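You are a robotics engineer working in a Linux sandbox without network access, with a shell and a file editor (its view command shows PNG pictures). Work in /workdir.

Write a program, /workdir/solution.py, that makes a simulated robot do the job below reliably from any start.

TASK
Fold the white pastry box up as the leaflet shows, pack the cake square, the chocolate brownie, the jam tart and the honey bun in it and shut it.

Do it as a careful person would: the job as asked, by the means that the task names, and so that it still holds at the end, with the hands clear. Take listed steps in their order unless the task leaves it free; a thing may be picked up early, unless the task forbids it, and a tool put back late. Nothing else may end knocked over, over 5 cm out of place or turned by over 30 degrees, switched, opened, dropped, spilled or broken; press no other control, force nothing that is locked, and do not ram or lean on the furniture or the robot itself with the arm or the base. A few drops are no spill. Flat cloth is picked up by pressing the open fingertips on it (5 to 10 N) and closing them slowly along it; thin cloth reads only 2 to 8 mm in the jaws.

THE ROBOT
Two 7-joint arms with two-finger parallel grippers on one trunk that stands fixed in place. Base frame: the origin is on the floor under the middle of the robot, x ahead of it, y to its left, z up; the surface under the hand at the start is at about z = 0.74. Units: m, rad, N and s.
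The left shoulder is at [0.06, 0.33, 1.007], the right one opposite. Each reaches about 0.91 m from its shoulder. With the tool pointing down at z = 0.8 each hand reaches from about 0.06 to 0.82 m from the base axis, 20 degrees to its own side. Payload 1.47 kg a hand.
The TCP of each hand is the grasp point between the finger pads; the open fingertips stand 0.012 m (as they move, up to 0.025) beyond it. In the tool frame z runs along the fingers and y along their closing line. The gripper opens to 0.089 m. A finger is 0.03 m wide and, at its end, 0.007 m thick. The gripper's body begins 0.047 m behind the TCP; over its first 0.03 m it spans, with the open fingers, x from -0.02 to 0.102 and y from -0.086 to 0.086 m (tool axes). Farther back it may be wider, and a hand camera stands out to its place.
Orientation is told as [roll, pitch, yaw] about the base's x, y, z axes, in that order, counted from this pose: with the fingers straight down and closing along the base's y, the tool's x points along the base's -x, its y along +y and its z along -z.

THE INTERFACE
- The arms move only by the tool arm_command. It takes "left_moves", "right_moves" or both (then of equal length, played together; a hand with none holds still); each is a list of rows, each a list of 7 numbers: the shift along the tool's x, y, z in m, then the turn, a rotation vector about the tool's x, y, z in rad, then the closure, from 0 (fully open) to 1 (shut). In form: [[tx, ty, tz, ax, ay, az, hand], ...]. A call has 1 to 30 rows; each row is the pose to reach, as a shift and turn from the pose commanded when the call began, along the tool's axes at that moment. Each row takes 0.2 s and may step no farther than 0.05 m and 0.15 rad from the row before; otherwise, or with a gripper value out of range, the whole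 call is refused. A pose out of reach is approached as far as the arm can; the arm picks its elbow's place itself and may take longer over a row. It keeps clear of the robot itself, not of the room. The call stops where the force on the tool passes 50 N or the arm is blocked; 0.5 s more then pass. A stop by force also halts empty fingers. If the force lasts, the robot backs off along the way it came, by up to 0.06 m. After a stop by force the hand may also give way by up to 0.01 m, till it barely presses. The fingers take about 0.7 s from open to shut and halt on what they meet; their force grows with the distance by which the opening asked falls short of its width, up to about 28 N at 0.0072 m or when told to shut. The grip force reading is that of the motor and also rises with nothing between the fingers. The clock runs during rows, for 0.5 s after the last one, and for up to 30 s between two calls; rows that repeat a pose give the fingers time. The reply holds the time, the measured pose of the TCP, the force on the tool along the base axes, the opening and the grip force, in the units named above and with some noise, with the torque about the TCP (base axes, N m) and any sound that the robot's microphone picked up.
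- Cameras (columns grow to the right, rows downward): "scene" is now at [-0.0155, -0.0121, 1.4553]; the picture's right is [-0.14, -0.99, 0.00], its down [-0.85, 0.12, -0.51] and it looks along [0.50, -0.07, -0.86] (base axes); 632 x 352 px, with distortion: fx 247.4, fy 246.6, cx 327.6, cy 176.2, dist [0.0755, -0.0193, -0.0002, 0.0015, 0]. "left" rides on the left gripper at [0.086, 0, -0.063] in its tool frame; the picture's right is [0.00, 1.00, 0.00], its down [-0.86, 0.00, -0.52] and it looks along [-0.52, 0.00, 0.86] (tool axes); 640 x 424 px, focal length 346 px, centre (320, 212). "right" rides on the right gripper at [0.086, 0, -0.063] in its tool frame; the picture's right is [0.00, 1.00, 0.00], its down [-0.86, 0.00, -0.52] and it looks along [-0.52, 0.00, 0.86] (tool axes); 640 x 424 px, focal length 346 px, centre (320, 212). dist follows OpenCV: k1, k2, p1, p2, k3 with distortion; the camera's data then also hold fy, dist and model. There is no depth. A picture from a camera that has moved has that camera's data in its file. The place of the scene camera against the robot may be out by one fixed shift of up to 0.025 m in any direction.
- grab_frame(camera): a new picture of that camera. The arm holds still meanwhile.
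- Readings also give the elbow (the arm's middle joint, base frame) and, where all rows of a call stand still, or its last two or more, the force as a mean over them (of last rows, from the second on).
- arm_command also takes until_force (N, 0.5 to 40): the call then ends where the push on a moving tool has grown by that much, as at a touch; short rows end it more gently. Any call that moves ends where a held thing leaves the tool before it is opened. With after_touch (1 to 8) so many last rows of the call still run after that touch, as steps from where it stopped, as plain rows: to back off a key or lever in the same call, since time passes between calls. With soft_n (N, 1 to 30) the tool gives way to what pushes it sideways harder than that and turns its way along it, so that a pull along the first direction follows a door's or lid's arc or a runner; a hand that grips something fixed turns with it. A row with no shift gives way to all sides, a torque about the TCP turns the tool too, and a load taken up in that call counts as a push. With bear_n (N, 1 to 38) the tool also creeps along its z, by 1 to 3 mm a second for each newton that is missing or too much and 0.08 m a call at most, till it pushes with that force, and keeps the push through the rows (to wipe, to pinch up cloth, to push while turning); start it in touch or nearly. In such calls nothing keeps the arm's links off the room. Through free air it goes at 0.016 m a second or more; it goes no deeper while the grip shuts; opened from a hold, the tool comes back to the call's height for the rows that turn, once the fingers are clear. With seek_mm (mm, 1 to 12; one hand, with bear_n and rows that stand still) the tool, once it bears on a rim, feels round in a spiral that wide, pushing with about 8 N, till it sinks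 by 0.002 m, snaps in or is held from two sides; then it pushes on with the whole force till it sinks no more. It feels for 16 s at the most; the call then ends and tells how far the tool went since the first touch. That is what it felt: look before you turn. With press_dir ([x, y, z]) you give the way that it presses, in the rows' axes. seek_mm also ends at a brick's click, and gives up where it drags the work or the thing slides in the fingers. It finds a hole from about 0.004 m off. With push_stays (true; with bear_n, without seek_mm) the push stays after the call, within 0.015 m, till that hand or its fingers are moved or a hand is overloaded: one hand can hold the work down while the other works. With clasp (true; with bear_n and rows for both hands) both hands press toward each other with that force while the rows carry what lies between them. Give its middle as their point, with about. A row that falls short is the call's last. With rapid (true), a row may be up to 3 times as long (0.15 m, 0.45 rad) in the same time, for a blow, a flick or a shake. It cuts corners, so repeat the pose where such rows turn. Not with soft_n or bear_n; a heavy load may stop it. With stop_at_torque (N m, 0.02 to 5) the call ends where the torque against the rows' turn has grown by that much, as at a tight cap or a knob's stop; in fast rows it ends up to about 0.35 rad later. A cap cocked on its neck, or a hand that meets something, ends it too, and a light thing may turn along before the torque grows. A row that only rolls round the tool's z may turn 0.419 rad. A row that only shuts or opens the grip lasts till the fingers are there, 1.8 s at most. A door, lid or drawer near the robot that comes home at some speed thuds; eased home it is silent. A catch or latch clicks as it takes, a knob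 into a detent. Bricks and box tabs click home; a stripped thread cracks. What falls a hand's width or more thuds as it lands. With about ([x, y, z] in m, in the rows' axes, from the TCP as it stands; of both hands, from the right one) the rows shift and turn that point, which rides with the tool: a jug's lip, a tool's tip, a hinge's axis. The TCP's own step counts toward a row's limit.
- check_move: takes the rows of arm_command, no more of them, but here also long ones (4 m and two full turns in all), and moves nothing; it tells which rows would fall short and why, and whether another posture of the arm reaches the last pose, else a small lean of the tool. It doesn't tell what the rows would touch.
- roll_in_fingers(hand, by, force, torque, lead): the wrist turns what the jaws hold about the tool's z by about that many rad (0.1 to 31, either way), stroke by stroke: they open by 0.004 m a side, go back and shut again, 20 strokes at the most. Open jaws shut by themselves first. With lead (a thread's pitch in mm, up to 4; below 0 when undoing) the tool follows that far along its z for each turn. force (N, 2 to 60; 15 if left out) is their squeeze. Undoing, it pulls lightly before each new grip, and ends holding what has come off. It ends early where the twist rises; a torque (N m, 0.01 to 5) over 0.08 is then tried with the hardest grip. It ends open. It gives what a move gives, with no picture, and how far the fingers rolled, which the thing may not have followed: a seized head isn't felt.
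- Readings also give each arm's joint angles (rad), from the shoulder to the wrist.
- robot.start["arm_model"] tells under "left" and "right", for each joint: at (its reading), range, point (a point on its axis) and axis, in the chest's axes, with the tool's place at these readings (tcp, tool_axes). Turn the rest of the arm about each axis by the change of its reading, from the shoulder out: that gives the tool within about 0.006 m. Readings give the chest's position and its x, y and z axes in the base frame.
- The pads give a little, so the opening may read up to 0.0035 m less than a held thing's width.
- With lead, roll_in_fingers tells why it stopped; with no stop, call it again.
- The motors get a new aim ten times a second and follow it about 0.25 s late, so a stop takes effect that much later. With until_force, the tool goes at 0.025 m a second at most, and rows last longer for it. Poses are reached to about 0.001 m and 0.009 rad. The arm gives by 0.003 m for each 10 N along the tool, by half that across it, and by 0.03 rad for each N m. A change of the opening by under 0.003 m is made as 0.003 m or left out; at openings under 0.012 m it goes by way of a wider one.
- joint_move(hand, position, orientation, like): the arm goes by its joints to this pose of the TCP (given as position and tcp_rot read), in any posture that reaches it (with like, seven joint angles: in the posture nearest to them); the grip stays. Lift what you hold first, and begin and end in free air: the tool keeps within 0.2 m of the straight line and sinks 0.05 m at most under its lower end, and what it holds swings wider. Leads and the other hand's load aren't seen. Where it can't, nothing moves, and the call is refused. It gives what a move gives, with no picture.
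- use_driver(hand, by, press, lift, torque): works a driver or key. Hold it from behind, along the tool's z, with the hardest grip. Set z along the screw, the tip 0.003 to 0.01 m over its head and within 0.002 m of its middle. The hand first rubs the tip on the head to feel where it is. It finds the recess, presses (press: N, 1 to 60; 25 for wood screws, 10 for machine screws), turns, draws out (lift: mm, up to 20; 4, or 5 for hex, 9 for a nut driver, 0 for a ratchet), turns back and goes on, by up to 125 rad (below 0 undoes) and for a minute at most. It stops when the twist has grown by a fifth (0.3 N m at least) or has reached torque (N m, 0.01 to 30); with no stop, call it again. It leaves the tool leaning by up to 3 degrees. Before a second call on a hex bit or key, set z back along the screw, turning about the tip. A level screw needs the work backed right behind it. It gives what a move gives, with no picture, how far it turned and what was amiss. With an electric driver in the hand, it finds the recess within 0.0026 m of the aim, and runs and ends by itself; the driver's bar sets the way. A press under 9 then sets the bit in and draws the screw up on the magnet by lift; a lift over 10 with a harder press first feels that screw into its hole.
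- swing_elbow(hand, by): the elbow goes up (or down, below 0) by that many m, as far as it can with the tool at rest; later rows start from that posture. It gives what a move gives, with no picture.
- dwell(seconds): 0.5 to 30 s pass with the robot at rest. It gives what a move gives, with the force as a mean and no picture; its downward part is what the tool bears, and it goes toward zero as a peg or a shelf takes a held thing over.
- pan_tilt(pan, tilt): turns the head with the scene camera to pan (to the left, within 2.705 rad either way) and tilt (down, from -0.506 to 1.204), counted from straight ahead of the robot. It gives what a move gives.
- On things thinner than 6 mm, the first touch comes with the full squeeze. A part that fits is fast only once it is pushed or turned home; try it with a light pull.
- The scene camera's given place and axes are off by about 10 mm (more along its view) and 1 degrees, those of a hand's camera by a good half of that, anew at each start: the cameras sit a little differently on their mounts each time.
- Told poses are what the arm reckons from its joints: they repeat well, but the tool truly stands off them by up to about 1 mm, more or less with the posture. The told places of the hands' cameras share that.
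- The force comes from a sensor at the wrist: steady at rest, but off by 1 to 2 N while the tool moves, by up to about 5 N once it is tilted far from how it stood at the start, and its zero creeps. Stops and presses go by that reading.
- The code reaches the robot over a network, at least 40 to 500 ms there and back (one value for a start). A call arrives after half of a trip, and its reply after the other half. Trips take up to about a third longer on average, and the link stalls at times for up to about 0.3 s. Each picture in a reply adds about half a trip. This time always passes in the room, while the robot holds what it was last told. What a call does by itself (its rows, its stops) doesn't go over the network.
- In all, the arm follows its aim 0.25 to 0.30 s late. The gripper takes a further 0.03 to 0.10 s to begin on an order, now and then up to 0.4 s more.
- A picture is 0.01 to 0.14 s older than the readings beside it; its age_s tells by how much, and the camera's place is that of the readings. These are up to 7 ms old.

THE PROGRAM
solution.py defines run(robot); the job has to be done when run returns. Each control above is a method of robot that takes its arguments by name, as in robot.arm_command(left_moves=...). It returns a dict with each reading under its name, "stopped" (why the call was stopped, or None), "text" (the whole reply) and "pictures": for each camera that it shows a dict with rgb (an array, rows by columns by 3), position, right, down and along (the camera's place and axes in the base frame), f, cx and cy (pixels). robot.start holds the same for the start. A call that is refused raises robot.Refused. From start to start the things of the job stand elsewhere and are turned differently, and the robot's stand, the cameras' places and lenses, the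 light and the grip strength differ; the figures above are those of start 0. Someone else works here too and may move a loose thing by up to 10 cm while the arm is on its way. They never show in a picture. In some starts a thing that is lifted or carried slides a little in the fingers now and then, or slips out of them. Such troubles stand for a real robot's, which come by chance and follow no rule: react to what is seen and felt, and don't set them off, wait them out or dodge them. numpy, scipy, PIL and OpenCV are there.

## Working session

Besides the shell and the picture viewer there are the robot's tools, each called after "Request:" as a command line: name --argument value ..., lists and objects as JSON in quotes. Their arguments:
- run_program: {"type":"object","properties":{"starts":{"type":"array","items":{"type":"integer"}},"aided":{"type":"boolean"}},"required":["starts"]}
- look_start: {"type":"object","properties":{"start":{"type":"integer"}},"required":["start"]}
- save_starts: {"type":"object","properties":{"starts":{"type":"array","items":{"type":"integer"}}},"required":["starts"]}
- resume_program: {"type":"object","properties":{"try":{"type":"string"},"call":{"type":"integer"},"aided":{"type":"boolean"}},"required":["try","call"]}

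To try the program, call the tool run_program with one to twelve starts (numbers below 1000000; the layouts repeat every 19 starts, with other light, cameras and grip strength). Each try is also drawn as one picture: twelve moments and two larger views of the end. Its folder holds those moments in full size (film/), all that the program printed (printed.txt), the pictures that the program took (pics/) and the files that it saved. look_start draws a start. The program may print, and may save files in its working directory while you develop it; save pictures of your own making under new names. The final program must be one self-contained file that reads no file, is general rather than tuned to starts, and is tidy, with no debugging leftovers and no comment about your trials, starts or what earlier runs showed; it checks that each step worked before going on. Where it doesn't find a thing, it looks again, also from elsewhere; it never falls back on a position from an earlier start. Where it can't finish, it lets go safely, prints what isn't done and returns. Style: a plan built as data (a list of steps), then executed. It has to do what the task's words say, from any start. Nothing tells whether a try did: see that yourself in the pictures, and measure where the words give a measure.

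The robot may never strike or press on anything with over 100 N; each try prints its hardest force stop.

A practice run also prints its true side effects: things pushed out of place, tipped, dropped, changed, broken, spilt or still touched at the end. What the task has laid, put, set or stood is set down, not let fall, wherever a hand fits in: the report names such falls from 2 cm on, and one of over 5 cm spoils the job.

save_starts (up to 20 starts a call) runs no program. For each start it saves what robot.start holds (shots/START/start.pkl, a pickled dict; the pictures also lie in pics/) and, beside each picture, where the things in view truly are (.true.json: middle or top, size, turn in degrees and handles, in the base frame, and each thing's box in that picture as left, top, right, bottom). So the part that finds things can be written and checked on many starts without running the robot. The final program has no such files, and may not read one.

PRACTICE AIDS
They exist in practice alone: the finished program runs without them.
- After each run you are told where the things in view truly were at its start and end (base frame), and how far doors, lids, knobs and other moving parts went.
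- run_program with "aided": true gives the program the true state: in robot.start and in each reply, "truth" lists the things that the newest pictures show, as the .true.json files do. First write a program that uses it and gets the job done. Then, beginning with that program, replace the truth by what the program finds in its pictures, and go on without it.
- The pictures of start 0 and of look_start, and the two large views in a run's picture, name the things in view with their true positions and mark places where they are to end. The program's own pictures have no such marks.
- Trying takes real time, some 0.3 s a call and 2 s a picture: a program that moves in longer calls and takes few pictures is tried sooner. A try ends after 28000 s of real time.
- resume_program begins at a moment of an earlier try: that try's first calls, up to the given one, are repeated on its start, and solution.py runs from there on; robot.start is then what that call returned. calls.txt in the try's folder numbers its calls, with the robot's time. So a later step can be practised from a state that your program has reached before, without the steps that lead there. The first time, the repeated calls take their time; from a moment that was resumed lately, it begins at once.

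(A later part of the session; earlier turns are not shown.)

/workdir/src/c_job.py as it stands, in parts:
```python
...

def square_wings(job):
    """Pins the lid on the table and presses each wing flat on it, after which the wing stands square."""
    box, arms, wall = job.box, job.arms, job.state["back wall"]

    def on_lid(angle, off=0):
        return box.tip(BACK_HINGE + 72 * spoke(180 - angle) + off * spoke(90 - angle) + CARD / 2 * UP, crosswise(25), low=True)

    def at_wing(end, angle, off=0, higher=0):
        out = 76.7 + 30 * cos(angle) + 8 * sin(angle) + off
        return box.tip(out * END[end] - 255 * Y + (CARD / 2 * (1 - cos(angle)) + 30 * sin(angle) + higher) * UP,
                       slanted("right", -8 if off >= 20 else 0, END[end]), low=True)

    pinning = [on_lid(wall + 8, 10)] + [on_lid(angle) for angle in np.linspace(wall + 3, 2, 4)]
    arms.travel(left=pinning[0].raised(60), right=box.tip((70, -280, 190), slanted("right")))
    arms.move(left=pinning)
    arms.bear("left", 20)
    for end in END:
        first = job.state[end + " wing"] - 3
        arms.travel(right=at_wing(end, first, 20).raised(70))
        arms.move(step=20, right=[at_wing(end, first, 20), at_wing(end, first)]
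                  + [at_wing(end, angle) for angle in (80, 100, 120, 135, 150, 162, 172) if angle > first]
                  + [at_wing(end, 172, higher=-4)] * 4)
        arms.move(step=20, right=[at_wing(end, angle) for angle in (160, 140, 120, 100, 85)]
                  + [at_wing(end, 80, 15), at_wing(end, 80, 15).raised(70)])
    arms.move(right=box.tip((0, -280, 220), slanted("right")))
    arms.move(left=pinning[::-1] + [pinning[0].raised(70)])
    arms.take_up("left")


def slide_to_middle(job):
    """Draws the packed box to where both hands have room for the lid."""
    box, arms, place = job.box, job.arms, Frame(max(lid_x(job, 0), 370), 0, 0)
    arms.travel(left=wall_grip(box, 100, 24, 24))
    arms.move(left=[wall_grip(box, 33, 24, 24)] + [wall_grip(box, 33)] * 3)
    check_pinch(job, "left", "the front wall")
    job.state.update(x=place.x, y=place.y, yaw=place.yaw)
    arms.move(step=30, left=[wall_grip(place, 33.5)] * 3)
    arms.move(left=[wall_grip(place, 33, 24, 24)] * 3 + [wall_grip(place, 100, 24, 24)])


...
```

Request:
run_program --starts '[8,9,10,11,13,14,15,18]' --aided true

```text
start 8: the program ran to its end; ended at 584 s after 302 calls; force stops 0; side effects: none; picture: runs/072_start8/film.png
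truly, at the start (base frame, m): white pastry box middle [0.368, -0.248, 0.741], turned 177.0 degrees; cake square middle [0.525, 0.1, 0.752], turned 12.0 degrees; white pastry box inside top [0.368, -0.249, 0.743], turned 177.0 degrees; chocolate brownie middle [0.486, 0.001, 0.751], turned -114.0 degrees; jam tart middle [0.541, 0.197, 0.75], turned -64.0 degrees; honey bun middle [0.401, 0.108, 0.752], turned 76.0 degrees; white pastry box front wall middle [0.375, -0.137, 0.741], turned to -0.0 degrees (shut 90.0, open 0.0); white pastry box left front ear middle [0.481, -0.142, 0.741], turned to -0.0 degrees (shut 90.0, open 0.0); white pastry box left side middle [0.474, -0.254, 0.741], turned to 0.0 degrees (shut 90.0, open 0.0); white pastry box wall top middle [0.376, -0.109, 0.741], turned to -0.0 degrees (shut 90.0, open 0.0); t-shirt leaflet middle [0.739, 0.25, 0.873], turned -90.0 degrees; white pastry box inner wall middle [0.378, -0.081, 0.741], turned to 0.0 degrees (shut 90.0, open 0.0); folded yellow t-shirt middle [0.41, 0.351, 0.77], turned -89.0 degrees; white pastry box right front ear middle [0.269, -0.129, 0.741], turned to -0.0 degrees (shut 90.0, open 0.0); white pastry box right side middle [0.262, -0.242, 0.741], turned to -0.0 degrees (shut 90.0, open 0.0); white pastry box back wall middle [0.361, -0.359, 0.741], turned to -0.0 degrees (shut 90.0, open 0.0)
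truly, at the end (base frame, m): white pastry box middle [0.422, -0.169, 0.741], turned 180.0 degrees; cake square middle [0.525, 0.1, 0.752], turned 12.0 degrees; white pastry box inside top [0.422, -0.171, 0.743], turned 180.0 degrees; chocolate brownie middle [0.377, -0.192, 0.754], turned 179.0 degrees; jam tart middle [0.541, 0.197, 0.75], turned -64.0 degrees; honey bun middle [0.476, 0.005, 0.752], turned 137.0 degrees; white pastry box lid flap middle [0.421, -0.455, 0.838], turned to 65.8 degrees (shut 90.0, open 0.0); white pastry box right lid wing middle [0.345, -0.374, 0.808], turned to 93.5 degrees (shut 90.0, open 0.0); white pastry box lid middle [0.421, -0.378, 0.789], turned to -0.4 degrees (shut 90.0, open 0.0); white pastry box left lid wing middle [0.497, -0.374, 0.808], turned to 93.5 degrees (shut 90.0, open 0.0); white pastry box back wall middle [0.422, -0.279, 0.751], turned to 21.4 degrees (shut 90.0, open 0.0); white pastry box right back ear middle [0.368, -0.252, 0.766], turned to 91.2 degrees (shut 90.0, open 0.0); white pastry box wall top middle [0.423, -0.086, 0.791], turned to 90.2 degrees (shut 90.0, open 0.0); white pastry box left back ear middle [0.475, -0.253, 0.766], turned to 89.7 degrees (shut 90.0, open 0.0); folded yellow t-shirt middle [0.41, 0.351, 0.77], turned -89.0 degrees; white pastry box front wall middle [0.423, -0.083, 0.766], turned to 89.4 degrees (shut 90.0, open 0.0)
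truly, parts that move: white pastry box front wall turns from 90 (shut) to 0 (open) degrees: -0 at the start, -0 to 94.7 on the way, 89.4 at the end; white pastry box left front ear turns from 90 (shut) to 0 (open) degrees: -0 at the start, -16 to 172 on the way, 89.6 at the end; white pastry box left side turns from 90 (shut) to 0 (open) degrees: 0 at the start, 0 to 142 on the way, 90.4 at the end; white pastry box wall top turns from 90 (shut) to 0 (open) degrees: -0 at the start, -0 to 98.4 on the way, 90.2 at the end; white pastry box inner wall turns from 90 (shut) to 0 (open) degrees: 0 at the start, -0.2 to 110.4 on the way, 89 at the end; white pastry box right front ear turns from 90 (shut) to 0 (open) degrees: -0 at the start, -4.2 to 172 on the way, 89.6 at the end; white pastry box right side turns from 90 (shut) to 0 (open) degrees: -0 at the start, -0 to 137.7 on the way, 90.9 at the end; white pastry box back wall turns from 90 (shut) to 0 (open) degrees: -0 at the start, -0.7 to 91.6 on the way, 21.4 at the end
Could not pack the honey bun: dev. Not done: pack the honey bun; pack the jam tart; pack the cake square; slide the box to the middle; shut the lid

start 9: the program ran to its end; ended at 552 s after 278 calls; force stops 0; side effects: none; picture: runs/072_start9/film.png
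truly, at the start (base frame, m): white pastry box middle [0.443, -0.153, 0.741], turned 154.0 degrees; cake square middle [0.426, 0.114, 0.752], turned 160.0 degrees; white pastry box inside top [0.442, -0.154, 0.743], turned 154.0 degrees; chocolate brownie middle [0.449, 0.207, 0.751], turned 43.0 degrees; jam tart middle [0.313, 0.032, 0.75], turned 109.0 degrees; honey bun middle [0.332, 0.239, 0.752], turned 159.0 degrees; white pastry box back wall middle [0.395, -0.253, 0.741], turned to -0.0 degrees (shut 90.0, open 0.0); white pastry box right side middle [0.347, -0.107, 0.741], turned to 0.0 degrees (shut 90.0, open 0.0); white pastry box left side middle [0.538, -0.199, 0.741], turned to 0.0 degrees (shut 90.0, open 0.0); white pastry box right back ear middle [0.299, -0.207, 0.741], turned to 0.0 degrees (shut 90.0, open 0.0); white pastry box left back ear middle [0.491, -0.299, 0.741], turned to 0.0 degrees (shut 90.0, open 0.0); folded yellow t-shirt middle [0.41, 0.401, 0.77], turned -89.0 degrees; white pastry box front wall middle [0.49, -0.052, 0.741], turned to 0.0 degrees (shut 90.0, open 0.0); white pastry box lid middle [0.349, -0.349, 0.741], turned to 0.0 degrees (shut 90.0, open 0.0); folded pink t-shirt middle [0.416, 0.407, 0.75], turned -91.0 degrees; box leaflet middle [0.7, -0.208, 0.873], turned -93.0 degrees
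truly, at the end (base frame, m): white pastry box inside top [0.42, -0.001, 0.743], turned 180.0 degrees; white pastry box wall top middle [0.42, 0.084, 0.791], turned to 88.4 degrees (shut 90.0, open 0.0); white pastry box lid flap middle [0.42, 0.076, 0.769], turned to 86.5 degrees (shut 90.0, open 0.0); white pastry box inner wall middle [0.42, 0.081, 0.767], turned to 90.7 degrees (shut 90.0, open 0.0); white pastry box front wall middle [0.42, 0.088, 0.766], turned to 89.4 degrees (shut 90.0, open 0.0); white pastry box lid middle [0.42, -0.006, 0.79], turned to 93.2 degrees (shut 90.0, open 0.0); white pastry box right lid wing middle [0.344, -0.003, 0.771], turned to 92.4 degrees (shut 90.0, open 0.0); white pastry box left lid wing middle [0.496, -0.004, 0.771], turned to 92.3 degrees (shut 90.0, open 0.0); white pastry box right side middle [0.339, 0.001, 0.766], turned to 90.9 degrees (shut 90.0, open 0.0); white pastry box left side middle [0.502, 0.0, 0.766], turned to 89.8 degrees (shut 90.0, open 0.0); white pastry box back wall middle [0.42, -0.087, 0.766], turned to 87.5 degrees (shut 90.0, open 0.0); box leaflet middle [0.7, -0.208, 0.873], turned -93.0 degrees; folded yellow t-shirt middle [0.41, 0.401, 0.77], turned -89.0 degrees; folded pink t-shirt middle [0.416, 0.407, 0.75], turned -91.0 degrees; t-shirt leaflet middle [0.739, 0.3, 0.873], turned -90.0 degrees
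truly, parts that move: white pastry box back wall turns from 90 (shut) to 0 (open) degrees: -0 at the start, -0 to 91.7 on the way, 87.5 at the end; white pastry box right side turns from 90 (shut) to 0 (open) degrees: 0 at the start, 0 to 137.6 on the way, 90.9 at the end; white pastry box left side turns from 90 (shut) to 0 (open) degrees: 0 at the start, 0 to 141.2 on the way, 89.8 at the end; white pastry box right back ear turns from 90 (shut) to 0 (open) degrees: 0 at the start, -4.7 to 172 on the way, 89.5 at the end; white pastry box left back ear turns from 90 (shut) to 0 (open) degrees: 0 at the start, -13.8 to 172 on the way, 89.4 at the end; white pastry box front wall turns from 90 (shut) to 0 (open) degrees: 0 at the start, 0 to 93 on the way, 89.4 at the end; white pastry box lid turns from 90 (shut) to 0 (open) degrees: 0 at the start, -2 to 93.2 on the way, 93.2 at the end; white pastry box left lid wing turns from 90 (shut) to 0 (open) degrees: 0 at the start, 0 to 172 on the way, 92.3 at the end

start 10: the program ran to its end; ended at 609 s after 274 calls; force stops 0; side effects: none; picture: runs/072_start10/film.png
truly, at the start (base frame, m): white pastry box middle [0.362, -0.235, 0.741], turned 162.0 degrees; cake square middle [0.329, 0.038, 0.752], turned 21.0 degrees; white pastry box inside top [0.362, -0.237, 0.743], turned 162.0 degrees; chocolate brownie middle [0.521, 0.03, 0.751], turned 54.0 degrees; jam tart middle [0.416, 0.196, 0.75], turned 36.0 degrees; honey bun middle [0.244, 0.023, 0.752], turned 168.0 degrees; box leaflet middle [0.656, -0.318, 0.873], turned -91.0 degrees; white pastry box left side middle [0.463, -0.267, 0.741], turned to 0.0 degrees (shut 90.0, open 0.0); white pastry box left back ear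 middle [0.43, -0.373, 0.741], turned to 0.0 degrees (shut 90.0, open 0.0); white pastry box left front ear middle [0.497, -0.16, 0.741], turned to -0.0 degrees (shut 90.0, open 0.0); white pastry box left lid wing middle [0.387, -0.474, 0.741], turned to 0.0 degrees (shut 90.0, open 0.0); white pastry box back wall middle [0.329, -0.341, 0.741], turned to -0.0 degrees (shut 90.0, open 0.0); t-shirt leaflet middle [0.689, 0.25, 0.873], turned -90.0 degrees; folded yellow t-shirt middle [0.36, 0.351, 0.77], turned -89.0 degrees; white pastry box front wall middle [0.396, -0.129, 0.741], turned to -0.0 degrees (shut 90.0, open 0.0); white pastry box wall top middle [0.404, -0.102, 0.741], turned to -0.0 degrees (shut 90.0, open 0.0)
truly, at the end (base frame, m): white pastry box inside top [0.42, -0.001, 0.743], turned 180.0 degrees; white pastry box wall top middle [0.421, 0.084, 0.791], turned to 90.3 degrees (shut 90.0, open 0.0); white pastry box front wall middle [0.421, 0.088, 0.766], turned to 89.4 degrees (shut 90.0, open 0.0); white pastry box inner wall middle [0.42, 0.081, 0.766], turned to 88.9 degrees (shut 90.0, open 0.0); white pastry box lid flap middle [0.42, 0.076, 0.764], turned to 85.2 degrees (shut 90.0, open 0.0); white pastry box lid middle [0.42, -0.006, 0.787], turned to 94.5 degrees (shut 90.0, open 0.0); white pastry box right lid wing middle [0.344, -0.003, 0.768], turned to 93.4 degrees (shut 90.0, open 0.0); white pastry box left lid wing middle [0.496, -0.004, 0.768], turned to 93.2 degrees (shut 90.0, open 0.0); white pastry box right side middle [0.339, 0.001, 0.766], turned to 90.9 degrees (shut 90.0, open 0.0); white pastry box left side middle [0.502, 0.0, 0.766], turned to 90.0 degrees (shut 90.0, open 0.0); white pastry box back wall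 middle [0.42, -0.087, 0.766], turned to 87.6 degrees (shut 90.0, open 0.0); folded yellow t-shirt middle [0.36, 0.351, 0.77], turned -89.0 degrees; t-shirt leaflet middle [0.689, 0.25, 0.873], turned -90.0 degrees; folded pink t-shirt middle [0.366, 0.356, 0.75], turned -91.0 degrees; box leaflet middle [0.656, -0.318, 0.873], turned -91.0 degrees
truly, parts that move: white pastry box left side turns from 90 (shut) to 0 (open) degrees: 0 at the start, 0 to 140.6 on the way, 90 at the end; white pastry box left back ear turns from 90 (shut) to 0 (open) degrees: 0 at the start, -12.5 to 172 on the way, 89.6 at the end; white pastry box left front ear turns from 90 (shut) to 0 (open) degrees: -0 at the start, -12.6 to 172 on the way, 89.6 at the end; white pastry box left lid wing turns from 90 (shut) to 0 (open) degrees: 0 at the start, 0 to 172 on the way, 93.2 at the end; white pastry box back wall turns from 90 (shut) to 0 (open) degrees: -0 at the start, -0 to 91.7 on the way, 87.6 at the end; white pastry box front wall turns from 90 (shut) to 0 (open) degrees: -0 at the start, -0 to 93.5 on the way, 89.4 at the end; white pastry box wall top turns from 90 (shut) to 0 (open) degrees: -0 at the start, -0 to 98.6 on the way, 90.3 at the end; white pastry box lid turns from 90 (shut) to 0 (open) degrees: 0 at the start, -2 to 94.5 on the way, 94.5 at the end

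start 11: the program ran to its end; ended at 533 s after 265 calls; force stops 1, the hardest at 64 N; side effects: none; picture: runs/072_start11/film.png
truly, at the start (base frame, m): white pastry box middle [0.396, -0.165, 0.741], turned -164.0 degrees; cake square middle [0.323, 0.124, 0.752], turned -53.0 degrees; white pastry box inside top [0.396, -0.166, 0.743], turned -164.0 degrees; chocolate brownie middle [0.42, 0.122, 0.751], turned 170.0 degrees; jam tart middle [0.402, 0.259, 0.75], turned 97.0 degrees; honey bun middle [0.523, 0.231, 0.752], turned -24.0 degrees; t-shirt leaflet middle [0.739, 0.35, 0.873], turned -90.0 degrees; folded yellow t-shirt middle [0.41, 0.451, 0.77], turned -89.0 degrees; white pastry box left side middle [0.498, -0.136, 0.741], turned to 0.0 degrees (shut 90.0, open 0.0); folded pink t-shirt middle [0.416, 0.456, 0.75], turned -91.0 degrees; white pastry box left front ear middle [0.467, -0.028, 0.741], turned to -0.0 degrees (shut 90.0, open 0.0); white pastry box front wall middle [0.365, -0.057, 0.741], turned to -0.0 degrees (shut 90.0, open 0.0); box leaflet middle [0.691, -0.099, 0.873], turned -88.0 degrees; white pastry box wall top middle [0.358, -0.031, 0.741], turned to -0.0 degrees (shut 90.0, open 0.0); white pastry box left back ear middle [0.528, -0.242, 0.741], turned to 0.0 degrees (shut 90.0, open 0.0); white pastry box back wall middle [0.426, -0.272, 0.741], turned to -0.0 degrees (shut 90.0, open 0.0)
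truly, at the end (base frame, m): white pastry box middle [0.423, 0.008, 0.741], turned 180.0 degrees; cake square middle [0.448, -0.039, 0.755], turned 0.0 degrees; white pastry box inside top [0.423, 0.006, 0.743], turned 180.0 degrees; chocolate brownie middle [0.379, -0.017, 0.754], turned 90.0 degrees; jam tart middle [0.465, 0.027, 0.753], turned 22.0 degrees; honey bun middle [0.403, 0.05, 0.755], turned 36.0 degrees; white pastry box lid flap middle [0.423, -0.072, 0.947], turned to 64.9 degrees (shut 90.0, open 0.0); white pastry box wall top middle [0.423, 0.091, 0.79], turned to 94.8 degrees (shut 90.0, open 0.0); white pastry box front wall middle [0.423, 0.095, 0.766], turned to 89.5 degrees (shut 90.0, open 0.0); white pastry box inner wall middle [0.423, 0.088, 0.766], turned to 84.3 degrees (shut 90.0, open 0.0); white pastry box lid middle [0.423, -0.101, 0.86], turned to 47.1 degrees (shut 90.0, open 0.0); white pastry box right lid wing middle [0.347, -0.081, 0.861], turned to 92.5 degrees (shut 90.0, open 0.0); white pastry box left lid wing middle [0.499, -0.082, 0.861], turned to 92.5 degrees (shut 90.0, open 0.0); white pastry box right side middle [0.342, 0.008, 0.766], turned to 90.9 degrees (shut 90.0, open 0.0); white pastry box left side middle [0.505, 0.008, 0.766], turned to 90.2 degrees (shut 90.0, open 0.0); white pastry box right back ear middle [0.369, -0.075, 0.766], turned to 89.9 degrees (shut 90.0, open 0.0)
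truly, parts that move: white pastry box left side turns from 90 (shut) to 0 (open) degrees: 0 at the start, 0 to 141.5 on the way, 90.2 at the end; white pastry box left front ear turns from 90 (shut) to 0 (open) degrees: -0 at the start, -14.4 to 172 on the way, 89.6 at the end; white pastry box front wall turns from 90 (shut) to 0 (open) degrees: -0 at the start, -0 to 93.4 on the way, 89.5 at the end; white pastry box wall top turns from 90 (shut) to 0 (open) degrees: -0 at the start, -0 to 98.3 on the way, 94.8 at the end; white pastry box left back ear turns from 90 (shut) to 0 (open) degrees: 0 at the start, -14.3 to 172 on the way, 88.8 at the end; white pastry box back wall turns from 90 (shut) to 0 (open) degrees: -0 at the start, -0.5 to 91.7 on the way, 64.8 at the end; white pastry box inner wall turns from 90 (shut) to 0 (open) degrees: 0 at the start, 0 to 110.3 on the way, 84.3 at the end; white pastry box right lid wing turns from 90 (shut) to 0 (open) degrees: 0 at the start, 0 to 172 on the way, 92.5 at the end

start 13: the program ran to its end; ended at 573 s after 279 calls; force stops 0; side effects: none; picture: runs/072_start13/film.png
truly, at the start (base frame, m): white pastry box middle [0.417, -0.251, 0.741], turned -178.0 degrees; cake square middle [0.499, 0.161, 0.752], turned -12.0 degrees; white pastry box inside top [0.417, -0.253, 0.743], turned -178.0 degrees; chocolate brownie middle [0.464, 0.018, 0.751], turned -94.0 degrees; jam tart middle [0.304, 0.17, 0.75], turned -27.0 degrees; honey bun middle [0.336, 0.024, 0.752], turned -60.0 degrees; white pastry box right side middle [0.31, -0.255, 0.741], turned to 0.0 degrees (shut 90.0, open 0.0); white pastry box back wall middle [0.42, -0.363, 0.741], turned to -0.0 degrees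 (shut 90.0, open 0.0); white pastry box right back ear middle [0.315, -0.366, 0.741], turned to 0.0 degrees (shut 90.0, open 0.0); white pastry box front wall middle [0.413, -0.14, 0.741], turned to -0.0 degrees (shut 90.0, open 0.0); white pastry box right front ear middle [0.307, -0.143, 0.741], turned to -0.0 degrees (shut 90.0, open 0.0); white pastry box left side middle [0.523, -0.248, 0.741], turned to 0.0 degrees (shut 90.0, open 0.0); white pastry box wall top middle [0.412, -0.112, 0.741], turned to -0.0 degrees (shut 90.0, open 0.0); white pastry box inner wall middle [0.411, -0.085, 0.741], turned to 0.0 degrees (shut 90.0, open 0.0); white pastry box left back ear middle [0.526, -0.358, 0.741], turned to 0.0 degrees (shut 90.0, open 0.0); box leaflet middle [0.669, -0.305, 0.873], turned -92.0 degrees
truly, at the end (base frame, m): white pastry box inside top [0.42, 0.002, 0.743], turned 179.0 degrees; white pastry box wall top middle [0.421, 0.088, 0.79], turned to 91.3 degrees (shut 90.0, open 0.0); white pastry box lid flap middle [0.421, 0.079, 0.768], turned to 86.3 degrees (shut 90.0, open 0.0); white pastry box front wall middle [0.421, 0.091, 0.766], turned to 89.4 degrees (shut 90.0, open 0.0); white pastry box inner wall middle [0.421, 0.084, 0.766], turned to 87.9 degrees (shut 90.0, open 0.0); white pastry box lid middle [0.42, -0.003, 0.789], turned to 93.4 degrees (shut 90.0, open 0.0); white pastry box right lid wing middle [0.344, 0.001, 0.77], turned to 92.4 degrees (shut 90.0, open 0.0); white pastry box left lid wing middle [0.497, -0.001, 0.77], turned to 92.2 degrees (shut 90.0, open 0.0); white pastry box right side middle [0.339, 0.005, 0.766], turned to 90.4 degrees (shut 90.0, open 0.0); white pastry box left side middle [0.502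, 0.003, 0.766], turned to 89.8 degrees (shut 90.0, open 0.0); white pastry box back wall middle [0.419, -0.084, 0.766], turned to 87.5 degrees (shut 90.0, open 0.0); folded yellow t-shirt middle [0.36, 0.351, 0.77], turned -89.0 degrees; t-shirt leaflet middle [0.689, 0.25, 0.873], turned -90.0 degrees; folded pink t-shirt middle [0.366, 0.357, 0.75], turned -91.0 degrees; box leaflet middle [0.669, -0.305, 0.873], turned -92.0 degrees
truly, parts that move: white pastry box right side turns from 90 (shut) to 0 (open) degrees: 0 at the start, 0 to 136.9 on the way, 90.4 at the end; white pastry box back wall turns from 90 (shut) to 0 (open) degrees: -0 at the start, -0.1 to 91.1 on the way, 87.5 at the end; white pastry box right back ear turns from 90 (shut) to 0 (open) degrees: 0 at the start, -4.9 to 172 on the way, 89.6 at the end; white pastry box front wall turns from 90 (shut) to 0 (open) degrees: -0 at the start, -0 to 93.8 on the way, 89.4 at the end; white pastry box right front ear turns from 90 (shut) to 0 (open) degrees: -0 at the start, -3.2 to 172 on the way, 89.6 at the end; white pastry box left side turns from 90 (shut) to 0 (open) degrees: 0 at the start, 0 to 139.7 on the way, 89.8 at the end; white pastry box wall top turns from 90 (shut) to 0 (open) degrees: -0 at the start, -0 to 96.9 on the way, 91.3 at the end; white pastry box inner wall turns from 90 (shut) to 0 (open) degrees: 0 at the start, 0 to 110.1 on the way, 87.9 at the end

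start 14: the program ran to its end; ended at 560 s after 285 calls; force stops 0; side effects: none; picture: runs/072_start14/film.png
truly, at the start (base frame, m): white pastry box middle [0.403, -0.147, 0.741], turned 165.0 degrees; cake square middle [0.357, 0.108, 0.752], turned 103.0 degrees; white pastry box inside top [0.402, -0.148, 0.743], turned 165.0 degrees; chocolate brownie middle [0.491, 0.095, 0.751], turned 15.0 degrees; jam tart middle [0.515, 0.294, 0.75], turned 136.0 degrees; honey bun middle [0.312, 0.216, 0.752], turned -139.0 degrees; folded yellow t-shirt middle [0.41, 0.451, 0.77], turned -89.0 degrees; folded pink t-shirt middle [0.416, 0.456, 0.75], turned -91.0 degrees; t-shirt leaflet middle [0.739, 0.35, 0.873], turned -90.0 degrees; white pastry box front wall middle [0.431, -0.039, 0.741], turned to -0.0 degrees (shut 90.0, open 0.0); white pastry box wall top middle [0.438, -0.012, 0.741], turned to -0.0 degrees (shut 90.0, open 0.0); white pastry box right front ear middle [0.328, -0.011, 0.741], turned to -0.0 degrees (shut 90.0, open 0.0); white pastry box right side middle [0.3, -0.12, 0.741], turned to 0.0 degrees (shut 90.0, open 0.0); white pastry box inner wall middle [0.445, 0.015, 0.741], turned to 0.0 degrees (shut 90.0, open 0.0); white pastry box left front ear middle [0.534, -0.064, 0.741], turned to -0.0 degrees (shut 90.0, open 0.0); white pastry box left side middle [0.505, -0.173, 0.741], turned to 0.0 degrees (shut 90.0, open 0.0)
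truly, at the end (base frame, m): white pastry box middle [0.418, 0.109, 0.741], turned -179.0 degrees; cake square middle [0.444, 0.057, 0.755], turned 91.0 degrees; white pastry box inside top [0.418, 0.107, 0.743], turned -179.0 degrees; chocolate brownie middle [0.377, 0.078, 0.754], turned 1.0 degrees; jam tart middle [0.461, 0.126, 0.753], turned 92.0 degrees; honey bun middle [0.397, 0.146, 0.755], turned -117.0 degrees; white pastry box lid flap middle [0.42, -0.07, 0.939], turned to 64.4 degrees (shut 90.0, open 0.0); white pastry box lid middle [0.42, -0.048, 0.85], turned to 20.1 degrees (shut 90.0, open 0.0); white pastry box right lid wing middle [0.343, -0.033, 0.861], turned to 92.5 degrees (shut 90.0, open 0.0); white pastry box left lid wing middle [0.5, -0.031, 0.861], turned to 77.9 degrees (shut 90.0, open 0.0); white pastry box wall top middle [0.417, 0.192, 0.79], turned to 91.1 degrees (shut 90.0, open 0.0); white pastry box left side middle [0.5, 0.11, 0.766], turned to 89.2 degrees (shut 90.0, open 0.0); white pastry box left back ear middle [0.473, 0.026, 0.766], turned to 90.6 degrees (shut 90.0, open 0.0); white pastry box right side middle [0.336, 0.108, 0.766], turned to 90.5 degrees (shut 90.0, open 0.0); white pastry box right back ear middle [0.365, 0.025, 0.766], turned to 90.7 degrees (shut 90.0, open 0.0); white pastry box inner wall middle [0.417, 0.188, 0.766], turned to 88.1 degrees (shut 90.0, open 0.0)
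truly, parts that move: white pastry box front wall turns from 90 (shut) to 0 (open) degrees: -0 at the start, -0 to 94.4 on the way, 89.4 at the end; white pastry box wall top turns from 90 (shut) to 0 (open) degrees: -0 at the start, -0 to 98 on the way, 91.1 at the end; white pastry box right front ear turns from 90 (shut) to 0 (open) degrees: -0 at the start, -3.6 to 172 on the way, 89.6 at the end; white pastry box right side turns from 90 (shut) to 0 (open) degrees: 0 at the start, 0 to 137.3 on the way, 90.5 at the end; white pastry box inner wall turns from 90 (shut) to 0 (open) degrees: 0 at the start, 0 to 107.8 on the way, 88.1 at the end; white pastry box left front ear turns from 90 (shut) to 0 (open) degrees: -0 at the start, -10 to 172 on the way, 89.6 at the end; white pastry box left side turns from 90 (shut) to 0 (open) degrees: 0 at the start, 0 to 139.4 on the way, 89.2 at the end; white pastry box lid turns from 90 (shut) to 0 (open) degrees: 0 at the start, -3.7 to 41.2 on the way, 20.1 at the end

start 15: the program ran to its end; ended at 675 s after 322 calls; force stops 0; side effects: none; picture: runs/072_start15/film.png
truly, at the start (base frame, m): white pastry box middle [0.503, -0.2, 0.741], turned 171.0 degrees; cake square middle [0.406, 0.163, 0.752], turned -89.0 degrees; white pastry box inside top [0.502, -0.202, 0.743], turned 171.0 degrees; chocolate brownie middle [0.362, 0.029, 0.751], turned -60.0 degrees; jam tart middle [0.579, 0.178, 0.75], turned -169.0 degrees; honey bun middle [0.487, 0.113, 0.752], turned 32.0 degrees; white pastry box left side middle [0.607, -0.217, 0.741], turned to 0.0 degrees (shut 90.0, open 0.0); white pastry box front wall middle [0.521, -0.09, 0.741], turned to -0.0 degrees (shut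 90.0, open 0.0); white pastry box left front ear middle [0.625, -0.106, 0.741], turned to -0.0 degrees (shut 90.0, open 0.0); white pastry box back wall middle [0.484, -0.31, 0.741], turned to -0.0 degrees (shut 90.0, open 0.0); white pastry box left back ear middle [0.589, -0.327, 0.741], turned to 0.0 degrees (shut 90.0, open 0.0); white pastry box wall top middle [0.525, -0.063, 0.741], turned to -0.0 degrees (shut 90.0, open 0.0); box leaflet middle [0.762, -0.315, 0.873], turned -90.0 degrees; white pastry box right side middle [0.398, -0.183, 0.741], turned to 0.0 degrees (shut 90.0, open 0.0); white pastry box inner wall middle [0.53, -0.036, 0.741], turned to 0.0 degrees (shut 90.0, open 0.0); white pastry box right front ear middle [0.416, -0.072, 0.741], turned to -0.0 degrees (shut 90.0, open 0.0)
truly, at the end (base frame, m): white pastry box middle [0.423, 0.011, 0.741], turned -179.0 degrees; cake square middle [0.449, -0.037, 0.755], turned -89.0 degrees; white pastry box inside top [0.423, 0.009, 0.743], turned -179.0 degrees; chocolate brownie middle [0.379, -0.016, 0.754], turned -89.0 degrees; jam tart middle [0.466, 0.029, 0.753], turned 176.0 degrees; honey bun middle [0.402, 0.053, 0.755], turned 78.0 degrees; white pastry box lid flap middle [0.424, -0.064, 0.956], turned to 4.9 degrees (shut 90.0, open 0.0); white pastry box wall top middle [0.422, 0.094, 0.791], turned to 88.3 degrees (shut 90.0, open 0.0); white pastry box inner wall middle [0.422, 0.09, 0.767], turned to 90.8 degrees (shut 90.0, open 0.0); white pastry box front wall middle [0.422, 0.097, 0.766], turned to 89.4 degrees (shut 90.0, open 0.0); white pastry box left lid wing middle [0.501, -0.069, 0.857], turned to 90.8 degrees (shut 90.0, open 0.0); white pastry box lid middle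 [0.424, -0.089, 0.858], turned to 53.8 degrees (shut 90.0, open 0.0); white pastry box right lid wing middle [0.347, -0.07, 0.857], turned to 91.2 degrees (shut 90.0, open 0.0); white pastry box left side middle [0.505, 0.012, 0.766], turned to 90.1 degrees (shut 90.0, open 0.0); white pastry box right side middle [0.342, 0.01, 0.766], turned to 90.8 degrees (shut 90.0, open 0.0); white pastry box left back ear middle [0.478, -0.073, 0.766], turned to 88.6 degrees (shut 90.0, open 0.0)
truly, parts that move: white pastry box left side turns from 90 (shut) to 0 (open) degrees: 0 at the start, 0 to 141.5 on the way, 90.1 at the end; white pastry box front wall turns from 90 (shut) to 0 (open) degrees: -0 at the start, -0 to 92.7 on the way, 89.4 at the end; white pastry box left front ear turns from 90 (shut) to 0 (open) degrees: -0 at the start, -14.4 to 172 on the way, 89.6 at the end; white pastry box back wall turns from 90 (shut) to 0 (open) degrees: -0 at the start, -0.9 to 91.8 on the way, 83.7 at the end; white pastry box left back ear turns from 90 (shut) to 0 (open) degrees: 0 at the start, -14.3 to 172 on the way, 88.6 at the end; white pastry box wall top turns from 90 (shut) to 0 (open) degrees: -0 at the start, -0 to 98.4 on the way, 88.3 at the end; white pastry box right side turns from 90 (shut) to 0 (open) degrees: 0 at the start, 0 to 138.2 on the way, 90.8 at the end; white pastry box inner wall turns from 90 (shut) to 0 (open) degrees: 0 at the start, 0 to 110.1 on the way, 90.8 at the end
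Could not shut the lid: dev. Not done: shut the lid

start 18: the program ran to its end; ended at 647 s after 281 calls; force stops 1, the hardest at 64 N; side effects: none; picture: runs/072_start18/film.png
truly, at the start (base frame, m): white pastry box middle [0.48, -0.14, 0.741], turned 177.0 degrees; cake square middle [0.537, 0.125, 0.752], turned 17.0 degrees; white pastry box inside top [0.48, -0.142, 0.743], turned 177.0 degrees; chocolate brownie middle [0.423, 0.221, 0.751], turned -24.0 degrees; jam tart middle [0.594, 0.251, 0.75], turned 78.0 degrees; honey bun middle [0.501, 0.304, 0.752], turned -173.0 degrees; folded yellow t-shirt middle [0.46, 0.451, 0.77], turned -89.0 degrees; folded pink t-shirt middle [0.466, 0.457, 0.75], turned -91.0 degrees; white pastry box right side middle [0.374, -0.134, 0.741], turned to 0.0 degrees (shut 90.0, open 0.0); white pastry box inner wall middle [0.49, 0.026, 0.741], turned to 0.0 degrees (shut 90.0, open 0.0); white pastry box right front ear middle [0.381, -0.022, 0.741], turned to -0.0 degrees (shut 90.0, open 0.0); white pastry box right back ear middle [0.368, -0.244, 0.741], turned to 0.0 degrees (shut 90.0, open 0.0); white pastry box wall top middle [0.488, -0.001, 0.741], turned to -0.0 degrees (shut 90.0, open 0.0); white pastry box front wall middle [0.487, -0.029, 0.741], turned to -0.0 degrees (shut 90.0, open 0.0); t-shirt leaflet middle [0.789, 0.35, 0.873], turned -90.0 degrees; white pastry box back wall middle [0.474, -0.251, 0.741], turned to -0.0 degrees (shut 90.0, open 0.0)
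truly, at the end (base frame, m): white pastry box inside top [0.424, 0.006, 0.743], turned -179.0 degrees; white pastry box wall top middle [0.423, 0.092, 0.79], turned to 94.8 degrees (shut 90.0, open 0.0); white pastry box lid flap middle [0.423, 0.083, 0.769], turned to 86.5 degrees (shut 90.0, open 0.0); white pastry box front wall middle [0.423, 0.095, 0.766], turned to 89.5 degrees (shut 90.0, open 0.0); white pastry box inner wall middle [0.423, 0.088, 0.766], turned to 84.3 degrees (shut 90.0, open 0.0); white pastry box lid middle [0.424, 0.001, 0.79], turned to 93.2 degrees (shut 90.0, open 0.0); white pastry box left lid wing middle [0.5, 0.005, 0.771], turned to 92.9 degrees (shut 90.0, open 0.0); white pastry box right lid wing middle [0.348, 0.003, 0.771], turned to 93.0 degrees (shut 90.0, open 0.0); white pastry box left side middle [0.505, 0.009, 0.766], turned to 90.1 degrees (shut 90.0, open 0.0); white pastry box right side middle [0.343, 0.007, 0.766], turned to 90.9 degrees (shut 90.0, open 0.0); white pastry box back wall middle [0.425, -0.08, 0.766], turned to 87.5 degrees (shut 90.0, open 0.0); box leaflet middle [0.741, -0.19, 0.873], turned -95.0 degrees; folded yellow t-shirt middle [0.46, 0.451, 0.77], turned -89.0 degrees; folded pink t-shirt middle [0.466, 0.457, 0.75], turned -91.0 degrees
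truly, parts that move: white pastry box right side turns from 90 (shut) to 0 (open) degrees: 0 at the start, 0 to 138.1 on the way, 90.9 at the end; white pastry box inner wall turns from 90 (shut) to 0 (open) degrees: 0 at the start, 0 to 110.1 on the way, 84.3 at the end; white pastry box right front ear turns from 90 (shut) to 0 (open) degrees: -0 at the start, -4.7 to 172 on the way, 89.6 at the end; white pastry box right back ear turns from 90 (shut) to 0 (open) degrees: 0 at the start, -5.3 to 172 on the way, 89.5 at the end; white pastry box wall top turns from 90 (shut) to 0 (open) degrees: -0 at the start, -0 to 98.4 on the way, 94.8 at the end; white pastry box front wall turns from 90 (shut) to 0 (open) degrees: -0 at the start, -0 to 93.3 on the way, 89.5 at the end; white pastry box back wall turns from 90 (shut) to 0 (open) degrees: -0 at the start, -0.6 to 91.6 on the way, 87.5 at the end; white pastry box lid turns from 90 (shut) to 0 (open) degrees: 0 at the start, -1.9 to 93.2 on the way, 93.2 at the end
```

```bash
cd /workdir
./lf 072 | cut -c1-420 | sed -E 's/ 0@0 1@[0-9]+//'; for s in 11 18; do grep -m1 -B2 -A1 'hardest at' runs/072_start$s/log.txt | cut -c1-190; done
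```

```text
## 072_start10: 2@13 3@31 4@44 5@54 6@65 7@76 8@88 9@100 10@108 11@121 12@148 13@156 14@177 15@191 16@206 17@220 18@234 19@249 20@256 end@274
## 072_start11: 2@13 3@24 4@36 5@46 6@57 7@68 8@80 9@92 10@100 11@113 12@140 13@148 14@169 15@183 16@197 17@211 18@225 19@239 20@246 !the arm was stopped: stopped in row 10 (left hand): the force on the  end@265
## 072_start13: 2@13 3@30 4@42 5@52 6@63 7@74 8@86 9@98 10@106 11@119 12@153 13@161 14@182 15@196 16@211 17@227 18@241 19@255 20@262 end@279
## 072_start14: 2@13 3@30 4@43 5@53 6@64 7@75 8@87 9@99 10@107 11@120 12@154 13@162 14@183 15@197 16@219 17@233 18@247 19@261 20@268 end@285
## 072_start15: 2@13 3@24 4@36 5@46 6@57 7@69 8@81 9@93 10@101 11@114 12@140 13@148 14@169 15@183 16@197 17@213 18@227 19@241 20@249 !not folded far enough: back wall and lid FAILED Failed('not folded far enough: back wall and lid')  !dev end@322
## 072_start18: 2@13 3@23 4@35 5@45 6@56 7@67 8@79 9@91 10@99 11@113 12@139 13@147 14@168 15@182 16@196 17@210 18@224 19@238 20@246 !the arm was stopped: stopped in row 10 (left hand): the force on the  end@281
## 072_start8: 2@13 3@23 4@35 5@45 6@56 7@67 8@79 9@91 10@99 11@112 12@138 13@146 14@167 15@181 16@196 !the honey bun is not in the hand !the honey bun is not seen in the tray !the honey bun is not seen in the tray !the honey bun is not seen in the tray !the honey bun is not seen in the tray FAILED Failed(Failed('the honey bun is not seen in the tray'))  !dev end@302
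## 072_start9: 2@13 3@30 4@42 5@52 6@63 7@74 8@86 9@98 10@106 11@119 12@146 13@154 14@175 15@189 16@204 17@225 18@239 19@253 20@260 end@278
   256 shut_lid:32 L[1,115,125]F[-1,-2,3]g0/21  d[0,0]-1 
   257 shut_lid:33 R[2,-48,48]F[-6,-9,34]g88/14  d[2,3]+0 
   258 shut_lid:34 L[4,58,90]F[-2,1,8]g0/0 wt=95 iw=84 d[3,5]+0 stops so far: 1, the hardest at 64 N | stopped in row 10 (left hand): the force on the tool passed its limit at 64 N (the read
  !! the arm was stopped: stopped in row 10 (left hand): the force on the tool passed its limit at 64 N (the readings are from after the stop); the commanded pose is now the measured one
   256 shut_lid:32 L[0,116,125]F[0,0,-1]g0/21  d[0,0]-0 
   257 shut_lid:33 R[1,-47,48]F[-7,-9,35]g88/8  d[2,3]-0 
   258 shut_lid:34 L[4,59,91]F[-1,0,3]g0/0.7 wt=95 iw=84 d[2,5]+1 stops so far: 1, the hardest at 64 N | stopped in row 10 (left hand): the force on the tool passed its limit at 64 N (the re
  !! the arm was stopped: stopped in row 10 (left hand): the force on the tool passed its limit at 64 N (the readings are from after the stop); the commanded pose is now the measured one
```

```bash
cd /workdir && for s in 11 14 15 13; do echo "# $s"; W=260 ./lg 072_start$s 19 20 | sed -E 's/stops so far[^|]*//; s/shut_lid//; s/slide_to_mid/sl/' | grep -v 'look_down' | sed -n '5,18p' | cut -c1-210; done
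```

```text
# 11
   243 sl:8 L[0,83,100]F[0,0,0]g24/0  d[-1,-1]+0 
  true fs=90 ns=91 ffe=90 nfe=90 fw=89 wt=90 iw=89 fw=93 nw=93 flap=64 x=419 yaw=0 | err nfe=13.5 fw=-5.5
== 20 shut the lid after call 246 t=496.5
   247 :22 L[1,105,130]F[-1,-3,3]g0/21 R[-3,-319,125]F[0,1,0]g0/23  d[0,0]+0 
   248 :23 L[1,91,38]F[-1,-2,3]g0/22  d[0,0]+0 
   249 :24 R[-1,-112,72]F[0,0,0]g85/0.9 bw=85 lid=7 d[0,0]+0 
   250 :26 R[-1,-69,73]F[0,-1,0]g85/0 bw=90 lid=30 d[0,1]-1 
   251 :27 R[-1,-57,51]F[0,-1,1]g85/0.4 lid=65 d[0,1]-1 
   252 :28 L[1,125,85]F[-1,-3,3]g0/21  d[0,1]-1 
   253 :29 R[0,-53,46]F[0,0,1]g85/0.8 lid=73 d[0,5]-1 
   254 :30 L[2,73,82]F[-1,2,4]g0/21 bw=86 lid=78 flap=87 d[0,0]-1 
   255 :31 L[3,77,67]F[-1,2,9]g0/22 R[0,-52,47]F[-4,-8,16]g89/13  d[0,-1]-1 
   256 :32 L[1,115,125]F[-1,-2,3]g0/21  d[0,0]-1 
   257 :33 R[2,-48,48]F[-6,-9,34]g88/14  d[2,3]+0 
# 14
   265 sl:8 L[0,84,101]F[0,0,0]g24/0  d[1,0]+0 
  true fs=90 ns=91 ffe=90 nfe=90 fw=89 wt=91 iw=88 fw=81 nw=93 flap=64 x=421 yaw=0 | err nfe=18.3 fw=-5.1 nw=-5.3 y=1.9
== 20 shut the lid after call 268 t=525.2
   269 :22 L[0,106,130]F[0,0,0]g0/15 R[-2,-317,132]F[0,0,0]g0/15  d[0,-2]-0 
   270 :23 L[0,92,38]F[0,1,0]g0/14  d[0,-2]-0 
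   271 :24 R[-2,-112,74]F[-1,0,-1]g84/0 bw=85 lid=6 d[0,1]-0 
   272 :26 R[-2,-70,75]F[-1,-2,-1]g85/0 bw=90 lid=28 d[0,2]-0 
   273 :27 R[2,-58,67]F[-1,-7,25]g87/0 fbe=99 nbe=100 lid=41 d[0,4]-0 
   274 :28 L[0,125,85]F[0,1,0]g0/15  d[-1,25]-0 
   275 :29 R[0,-53,54]F[-2,-5,12]g86/0  d[-1,25]-0 
   276 :30 L[0,71,82]F[0,1,0]g0/15  d[-1,25]-0 
   277 :31 L[0,75,64]F[0,1,0]g0/15 R[1,-50,48]F[0,-5,15]g83/0  d[-1,25]-0 
   278 :32 L[0,115,125]F[0,1,0]g0/14 fw=78 d[-1,25]-0 
   279 :33 R[-2,-50,33]F[-1,0,-1]g86/0 fbe=91 nbe=91 bw=70 lid=25 d[-3,99]+1 
# 15
   245 sl:8 L[-1,84,100]F[0,0,0]g24/0  d[2,-1]+0 
  true fs=90 ns=91 ffe=90 nfe=90 fw=89 wt=88 iw=91 fw=93 nw=94 flap=65 x=422 yaw=0 | err ffe=14.6 nfe=12.3 nw=-5.4 flap=-3.9
== 20 shut the lid after call 249 t=524.4
   250 :22 L[-1,105,131]F[0,1,0]g0/21 R[-1,-318,123]F[0,0,0]g0/23  d[1,0]-0 
   251 :23 L[-1,91,39]F[0,1,0]g0/20  d[1,0]-0 
   252 :24 R[-1,-111,73]F[0,0,1]g85/0 bw=86 lid=7 d[0,1]-0 
   253 :26 R[-2,-68,73]F[-1,-1,0]g85/0 bw=90 lid=30 d[1,1]-0 
   254 :27 R[-1,-56,50]F[0,1,2]g85/1.1 lid=66 d[1,1]-0 
   255 :28 L[-1,125,85]F[0,1,0]g0/21  d[1,1]-0 
   256 :29 R[-1,-52,46]F[0,0,1]g85/0.9 lid=74 d[1,4]-0 
   257 :30 L[0,73,83]F[0,6,1]g0/22 bw=86 lid=80 flap=70 d[1,-1]-0 
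   258 :31 L[0,77,66]F[-1,6,2]g0/21 R[0,-52,41]F[0,-4,4]g86/3.4 lid=86 flap=54 d[2,-1]-0 
   259 :32 L[0,107,80]F[0,1,0]g0/20 bw=90 lid=84 d[1,0]-0 stopped in row 3 (right hand): the held thing left the tool; 
   260 :32 L[0,115,125]F[0,1,0]g0/21  d[1,0]-0 
# 13
   259 sl:8 L[-1,84,100]F[0,0,0]g24/0  d[0,1]+0 
  true fs=90 ns=90 ffe=90 nfe=90 fw=89 wt=91 iw=88 fw=93 nw=93 flap=64 x=420 yaw=0 | err nfe=17.0 fw=-5.7 y=-2.0
== 20 shut the lid after call 262 t=538.5
   263 :22 L[0,106,129]F[0,0,-1]g0/16 R[-2,-316,131]F[0,1,1]g0/15  d[0,2]-0 
   264 :23 L[0,93,38]F[0,0,-1]g0/16  d[0,2]-0 
   265 :24 R[-2,-111,75]F[0,0,2]g84/0 bw=85 lid=7 d[0,2]-0 
   266 :26 R[-2,-68,76]F[0,-1,3]g85/0.7 bw=90 lid=28 d[0,3]-0 
   267 :27 R[-1,-56,54]F[0,1,3]g85/1.1 lid=63 d[0,2]-0 
   268 :28 L[-1,126,83]F[0,0,-1]g0/16  d[0,3]-0 
   269 :29 R[-2,-52,49]F[0,0,3]g85/0.6 lid=71 d[0,7]-1 
   270 :30 L[-1,73,81]F[0,3,-1]g0/16 bw=85 lid=75 flap=108 d[0,6]-1 
   271 :31 L[0,77,63]F[0,2,-3]g0/16 R[-1,-50,46]F[-1,0,8]g87/3.7 lid=82 flap=106 d[0,5]-1 
   272 :32 L[-1,116,125]F[0,-1,-1]g0/17 lid=84 flap=92 d[0,5]-1 
   273 :33 R[-1,-49,34]F[0,1,2]g85/0.6 bw=90 lid=91 d[0,5]-1 
```

```bash
cd /workdir
W=200 ./lg 072_start14 14 | sed -E 's/square_wings//' | cut -c1-150; W=200 ./lg 072_start13 14 | sed -E 's/square_wings//' | cut -c1-150 | sed -n 5,7p; for r in runs/072* runs/066_start[23]; do sed -n '/^== 14 /,/^== 15 /p' $r/log.txt | grep seen | tail -1 | sed -E 's/.*seen (.*)\| true(.*)\| err.*/\1 | \2/' | grep -oE '(bw=[0-9]+|fw=[0-9]+ nw=[0-9]+|nw=[0-9]+)' | paste -sd' '; done
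```

```text
== 14 square the wings after call 183 t=395.5
   184 :13 L[0,-141,112]F[0,0,0]g0/16 R[69,-280,186]F[0,0,0]g0/15  d[1,-2]-0 
   185 :14 L[0,-159,6]F[0,0,0]g0/16 bw=22 tilt=21 d[1,-8]-0 
   186 :15 L[1,-161,3]F[-5,9,20]g0/16  d[2,-10]-0 
   187 :18 R[116,-241,100]F[0,0,0]g0/15  d[2,-11]-0 
   188 :19 R[49,-242,12]F[0,1,16]g0/14 fw=172 d[3,-11]-0 
   189 :22 R[103,-241,104]F[0,0,0]g0/14 fw=81 d[3,-11]-0 
   190 :18 R[-122,-242,95]F[0,0,0]g0/14  d[3,-11]-0 
   191 :19 R[-51,-242,12]F[-14,2,28]g0/15 nw=172 d[3,-12]-0 
   192 :22 R[-106,-242,102]F[0,0,0]g0/14 nw=93 d[3,-12]-0 
   193 :24 R[-2,-280,216]F[0,0,0]g0/14  d[3,-12]-0 
   194 :25 L[0,-140,104]F[0,0,0]g0/16 bw=24 tilt=0 d[2,-3]-0 
   195 look_down:4 L[-1,84,193]F[0,0,-1]g89/0 R[7,-144,275]F[0,0,0]g89/0  d[2,-3]-0 
  true fs=90 ns=91 ffe=90 nfe=90 fw=89 wt=93 iw=86 fw=81 nw=93 flap=64 x=422 y=-143 yaw=0 | err nfe=16.9 wt=-3.5 iw=3.5 nw=-5.3 y=2.1
   186 :18 R[116,-243,99]F[-1,1,1]g0/16  d[1,-9]+0 
   187 :19 R[50,-243,12]F[1,2,18]g0/14 fw=172 d[2,-10]+0 
   188 :22 R[102,-243,104]F[0,1,1]g0/15 fw=93 d[2,-10]+0 
bw=22 nw=88 fw=94 nw=94
bw=22 nw=92 fw=93 nw=93
bw=23 nw=88 fw=93 nw=93
bw=24 nw=87 fw=81 nw=93
bw=22 nw=93 fw=93 nw=94
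bw=22 nw=93 fw=94 nw=94
bw=21 nw=88 fw=94 nw=94
bw=23 nw=92 fw=93 nw=93
bw=23 nw=86 fw=92 nw=92
bw=24 nw=87 fw=92 nw=92
```

```bash
cd /workdir && W=200 ./lg 072_start8 16 | sed -n 1,34p | cut -c1-150; grep -c . runs/072_start8/log.txt
```

```text
== 16 pack the honey bun after call 196 t=449.6
   197 hover:3 L[-24,279,89]F[0,0,0]g63/0 R[-22,-299,253]F[0,-1,-1]g0/22  d[0,0]+0 
   199 hover:3 L[-22,277,37]F[0,0,0]g63/0 R[-22,-299,253]F[0,-1,-1]g0/23  d[0,0]+0 
   201 pack:10 L[-22,277,7]F[0,0,0]g57/0  d[0,0]+0 
   202 pack:12 L[-22,277,7]F[0,0,0]g46/1.5  d[0,0]+0 
   203 carry:6 L[-23,278,39]F[0,0,0]g46/1.9  d[0,0]+0 
  held [1.2 1.2] true [ 0.1 -1.4  5.3] F 1.9
   205 carry:8 L[-19,44,72]F[1,0,0]g48/0  d[0,0]+0 stopped in row 8 (left hand): the held thing left the tool; 
  !! the honey bun is not in the hand
   207 let_go:7 L[-20,45,160]F[1,0,0]g70/0  d[0,0]+0 
   208 hover:3 L[-23,277,91]F[1,-1,0]g64/0 R[-22,-300,253]F[0,-1,-1]g0/22  d[0,0]+0 
   210 hover:10 L[-23,277,101]F[1,0,0]g64/0  d[0,0]+0 
   211 list_pastrie:5 L[3,302,292]F[0,0,0]g89/0  d[0,0]+0 
   213 hover:3 L[54,175,89]F[0,0,0]g63/0 R[-22,-300,253]F[0,0,0]g0/23  d[0,0]+0 
   215 hover:3 L[57,184,38]F[0,0,0]g63/0 R[-22,-300,253]F[1,0,-1]g0/23  d[0,0]+0 
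   217 hover:10 L[57,183,99]F[0,0,0]g63/0  d[0,0]+0 
   218 list_pastrie:5 L[2,304,294]F[1,0,0]g89/0  d[0,0]+0 
   220 hover:3 L[54,176,91]F[0,0,0]g63/0 R[-22,-300,253]F[0,-1,-1]g0/23  d[0,0]+0 
   222 hover:3 L[59,183,38]F[1,0,0]g63/0 R[-22,-300,253]F[0,0,-1]g0/22  d[0,0]+0 
   224 hover:10 L[58,183,101]F[0,0,0]g63/0  d[0,0]+0 
   225 list_pastrie:5 L[2,303,293]F[0,0,0]g89/0  d[0,0]+0 
   227 hover:3 L[54,174,91]F[1,0,0]g63/0 R[-22,-300,253]F[0,0,-1]g0/23  d[0,0]+0 
   229 hover:3 L[58,180,39]F[1,0,0]g63/0 R[-22,-300,253]F[1,0,-1]g0/23  d[0,0]+0 
   231 hover:10 L[58,180,101]F[1,0,0]g63/0  d[0,0]+0 
   232 list_pastrie:5 L[2,303,292]F[1,0,0]g89/0  d[0,0]+0 
   234 hover:3 L[55,174,90]F[1,0,0]g64/0 R[-22,-300,253]F[1,0,-1]g0/23  d[0,0]+0 
   236 hover:10 L[54,174,99]F[0,0,0]g64/0  d[0,0]+0 
   237 list_pastrie:5 L[1,303,293]F[0,0,-1]g89/0  d[0,0]+0 
  !! the honey bun is not seen in the tray
   239 hover:3 L[54,177,91]F[0,0,0]g63/0 R[-22,-300,253]F[0,0,-1]g0/22  d[0,0]+0 
   241 hover:3 L[58,184,39]F[1,0,0]g63/0 R[-22,-300,253]F[0,0,-1]g0/24  d[0,0]+0 
   243 hover:10 L[57,183,101]F[1,0,0]g63/0  d[0,0]+0 
   244 list_pastrie:5 L[2,303,293]F[1,0,0]g89/0  d[0,0]+0 
   246 hover:3 L[54,175,91]F[0,0,0]g63/0 R[-22,-300,253]F[0,0,-1]g0/23  d[0,0]+0 
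262
```

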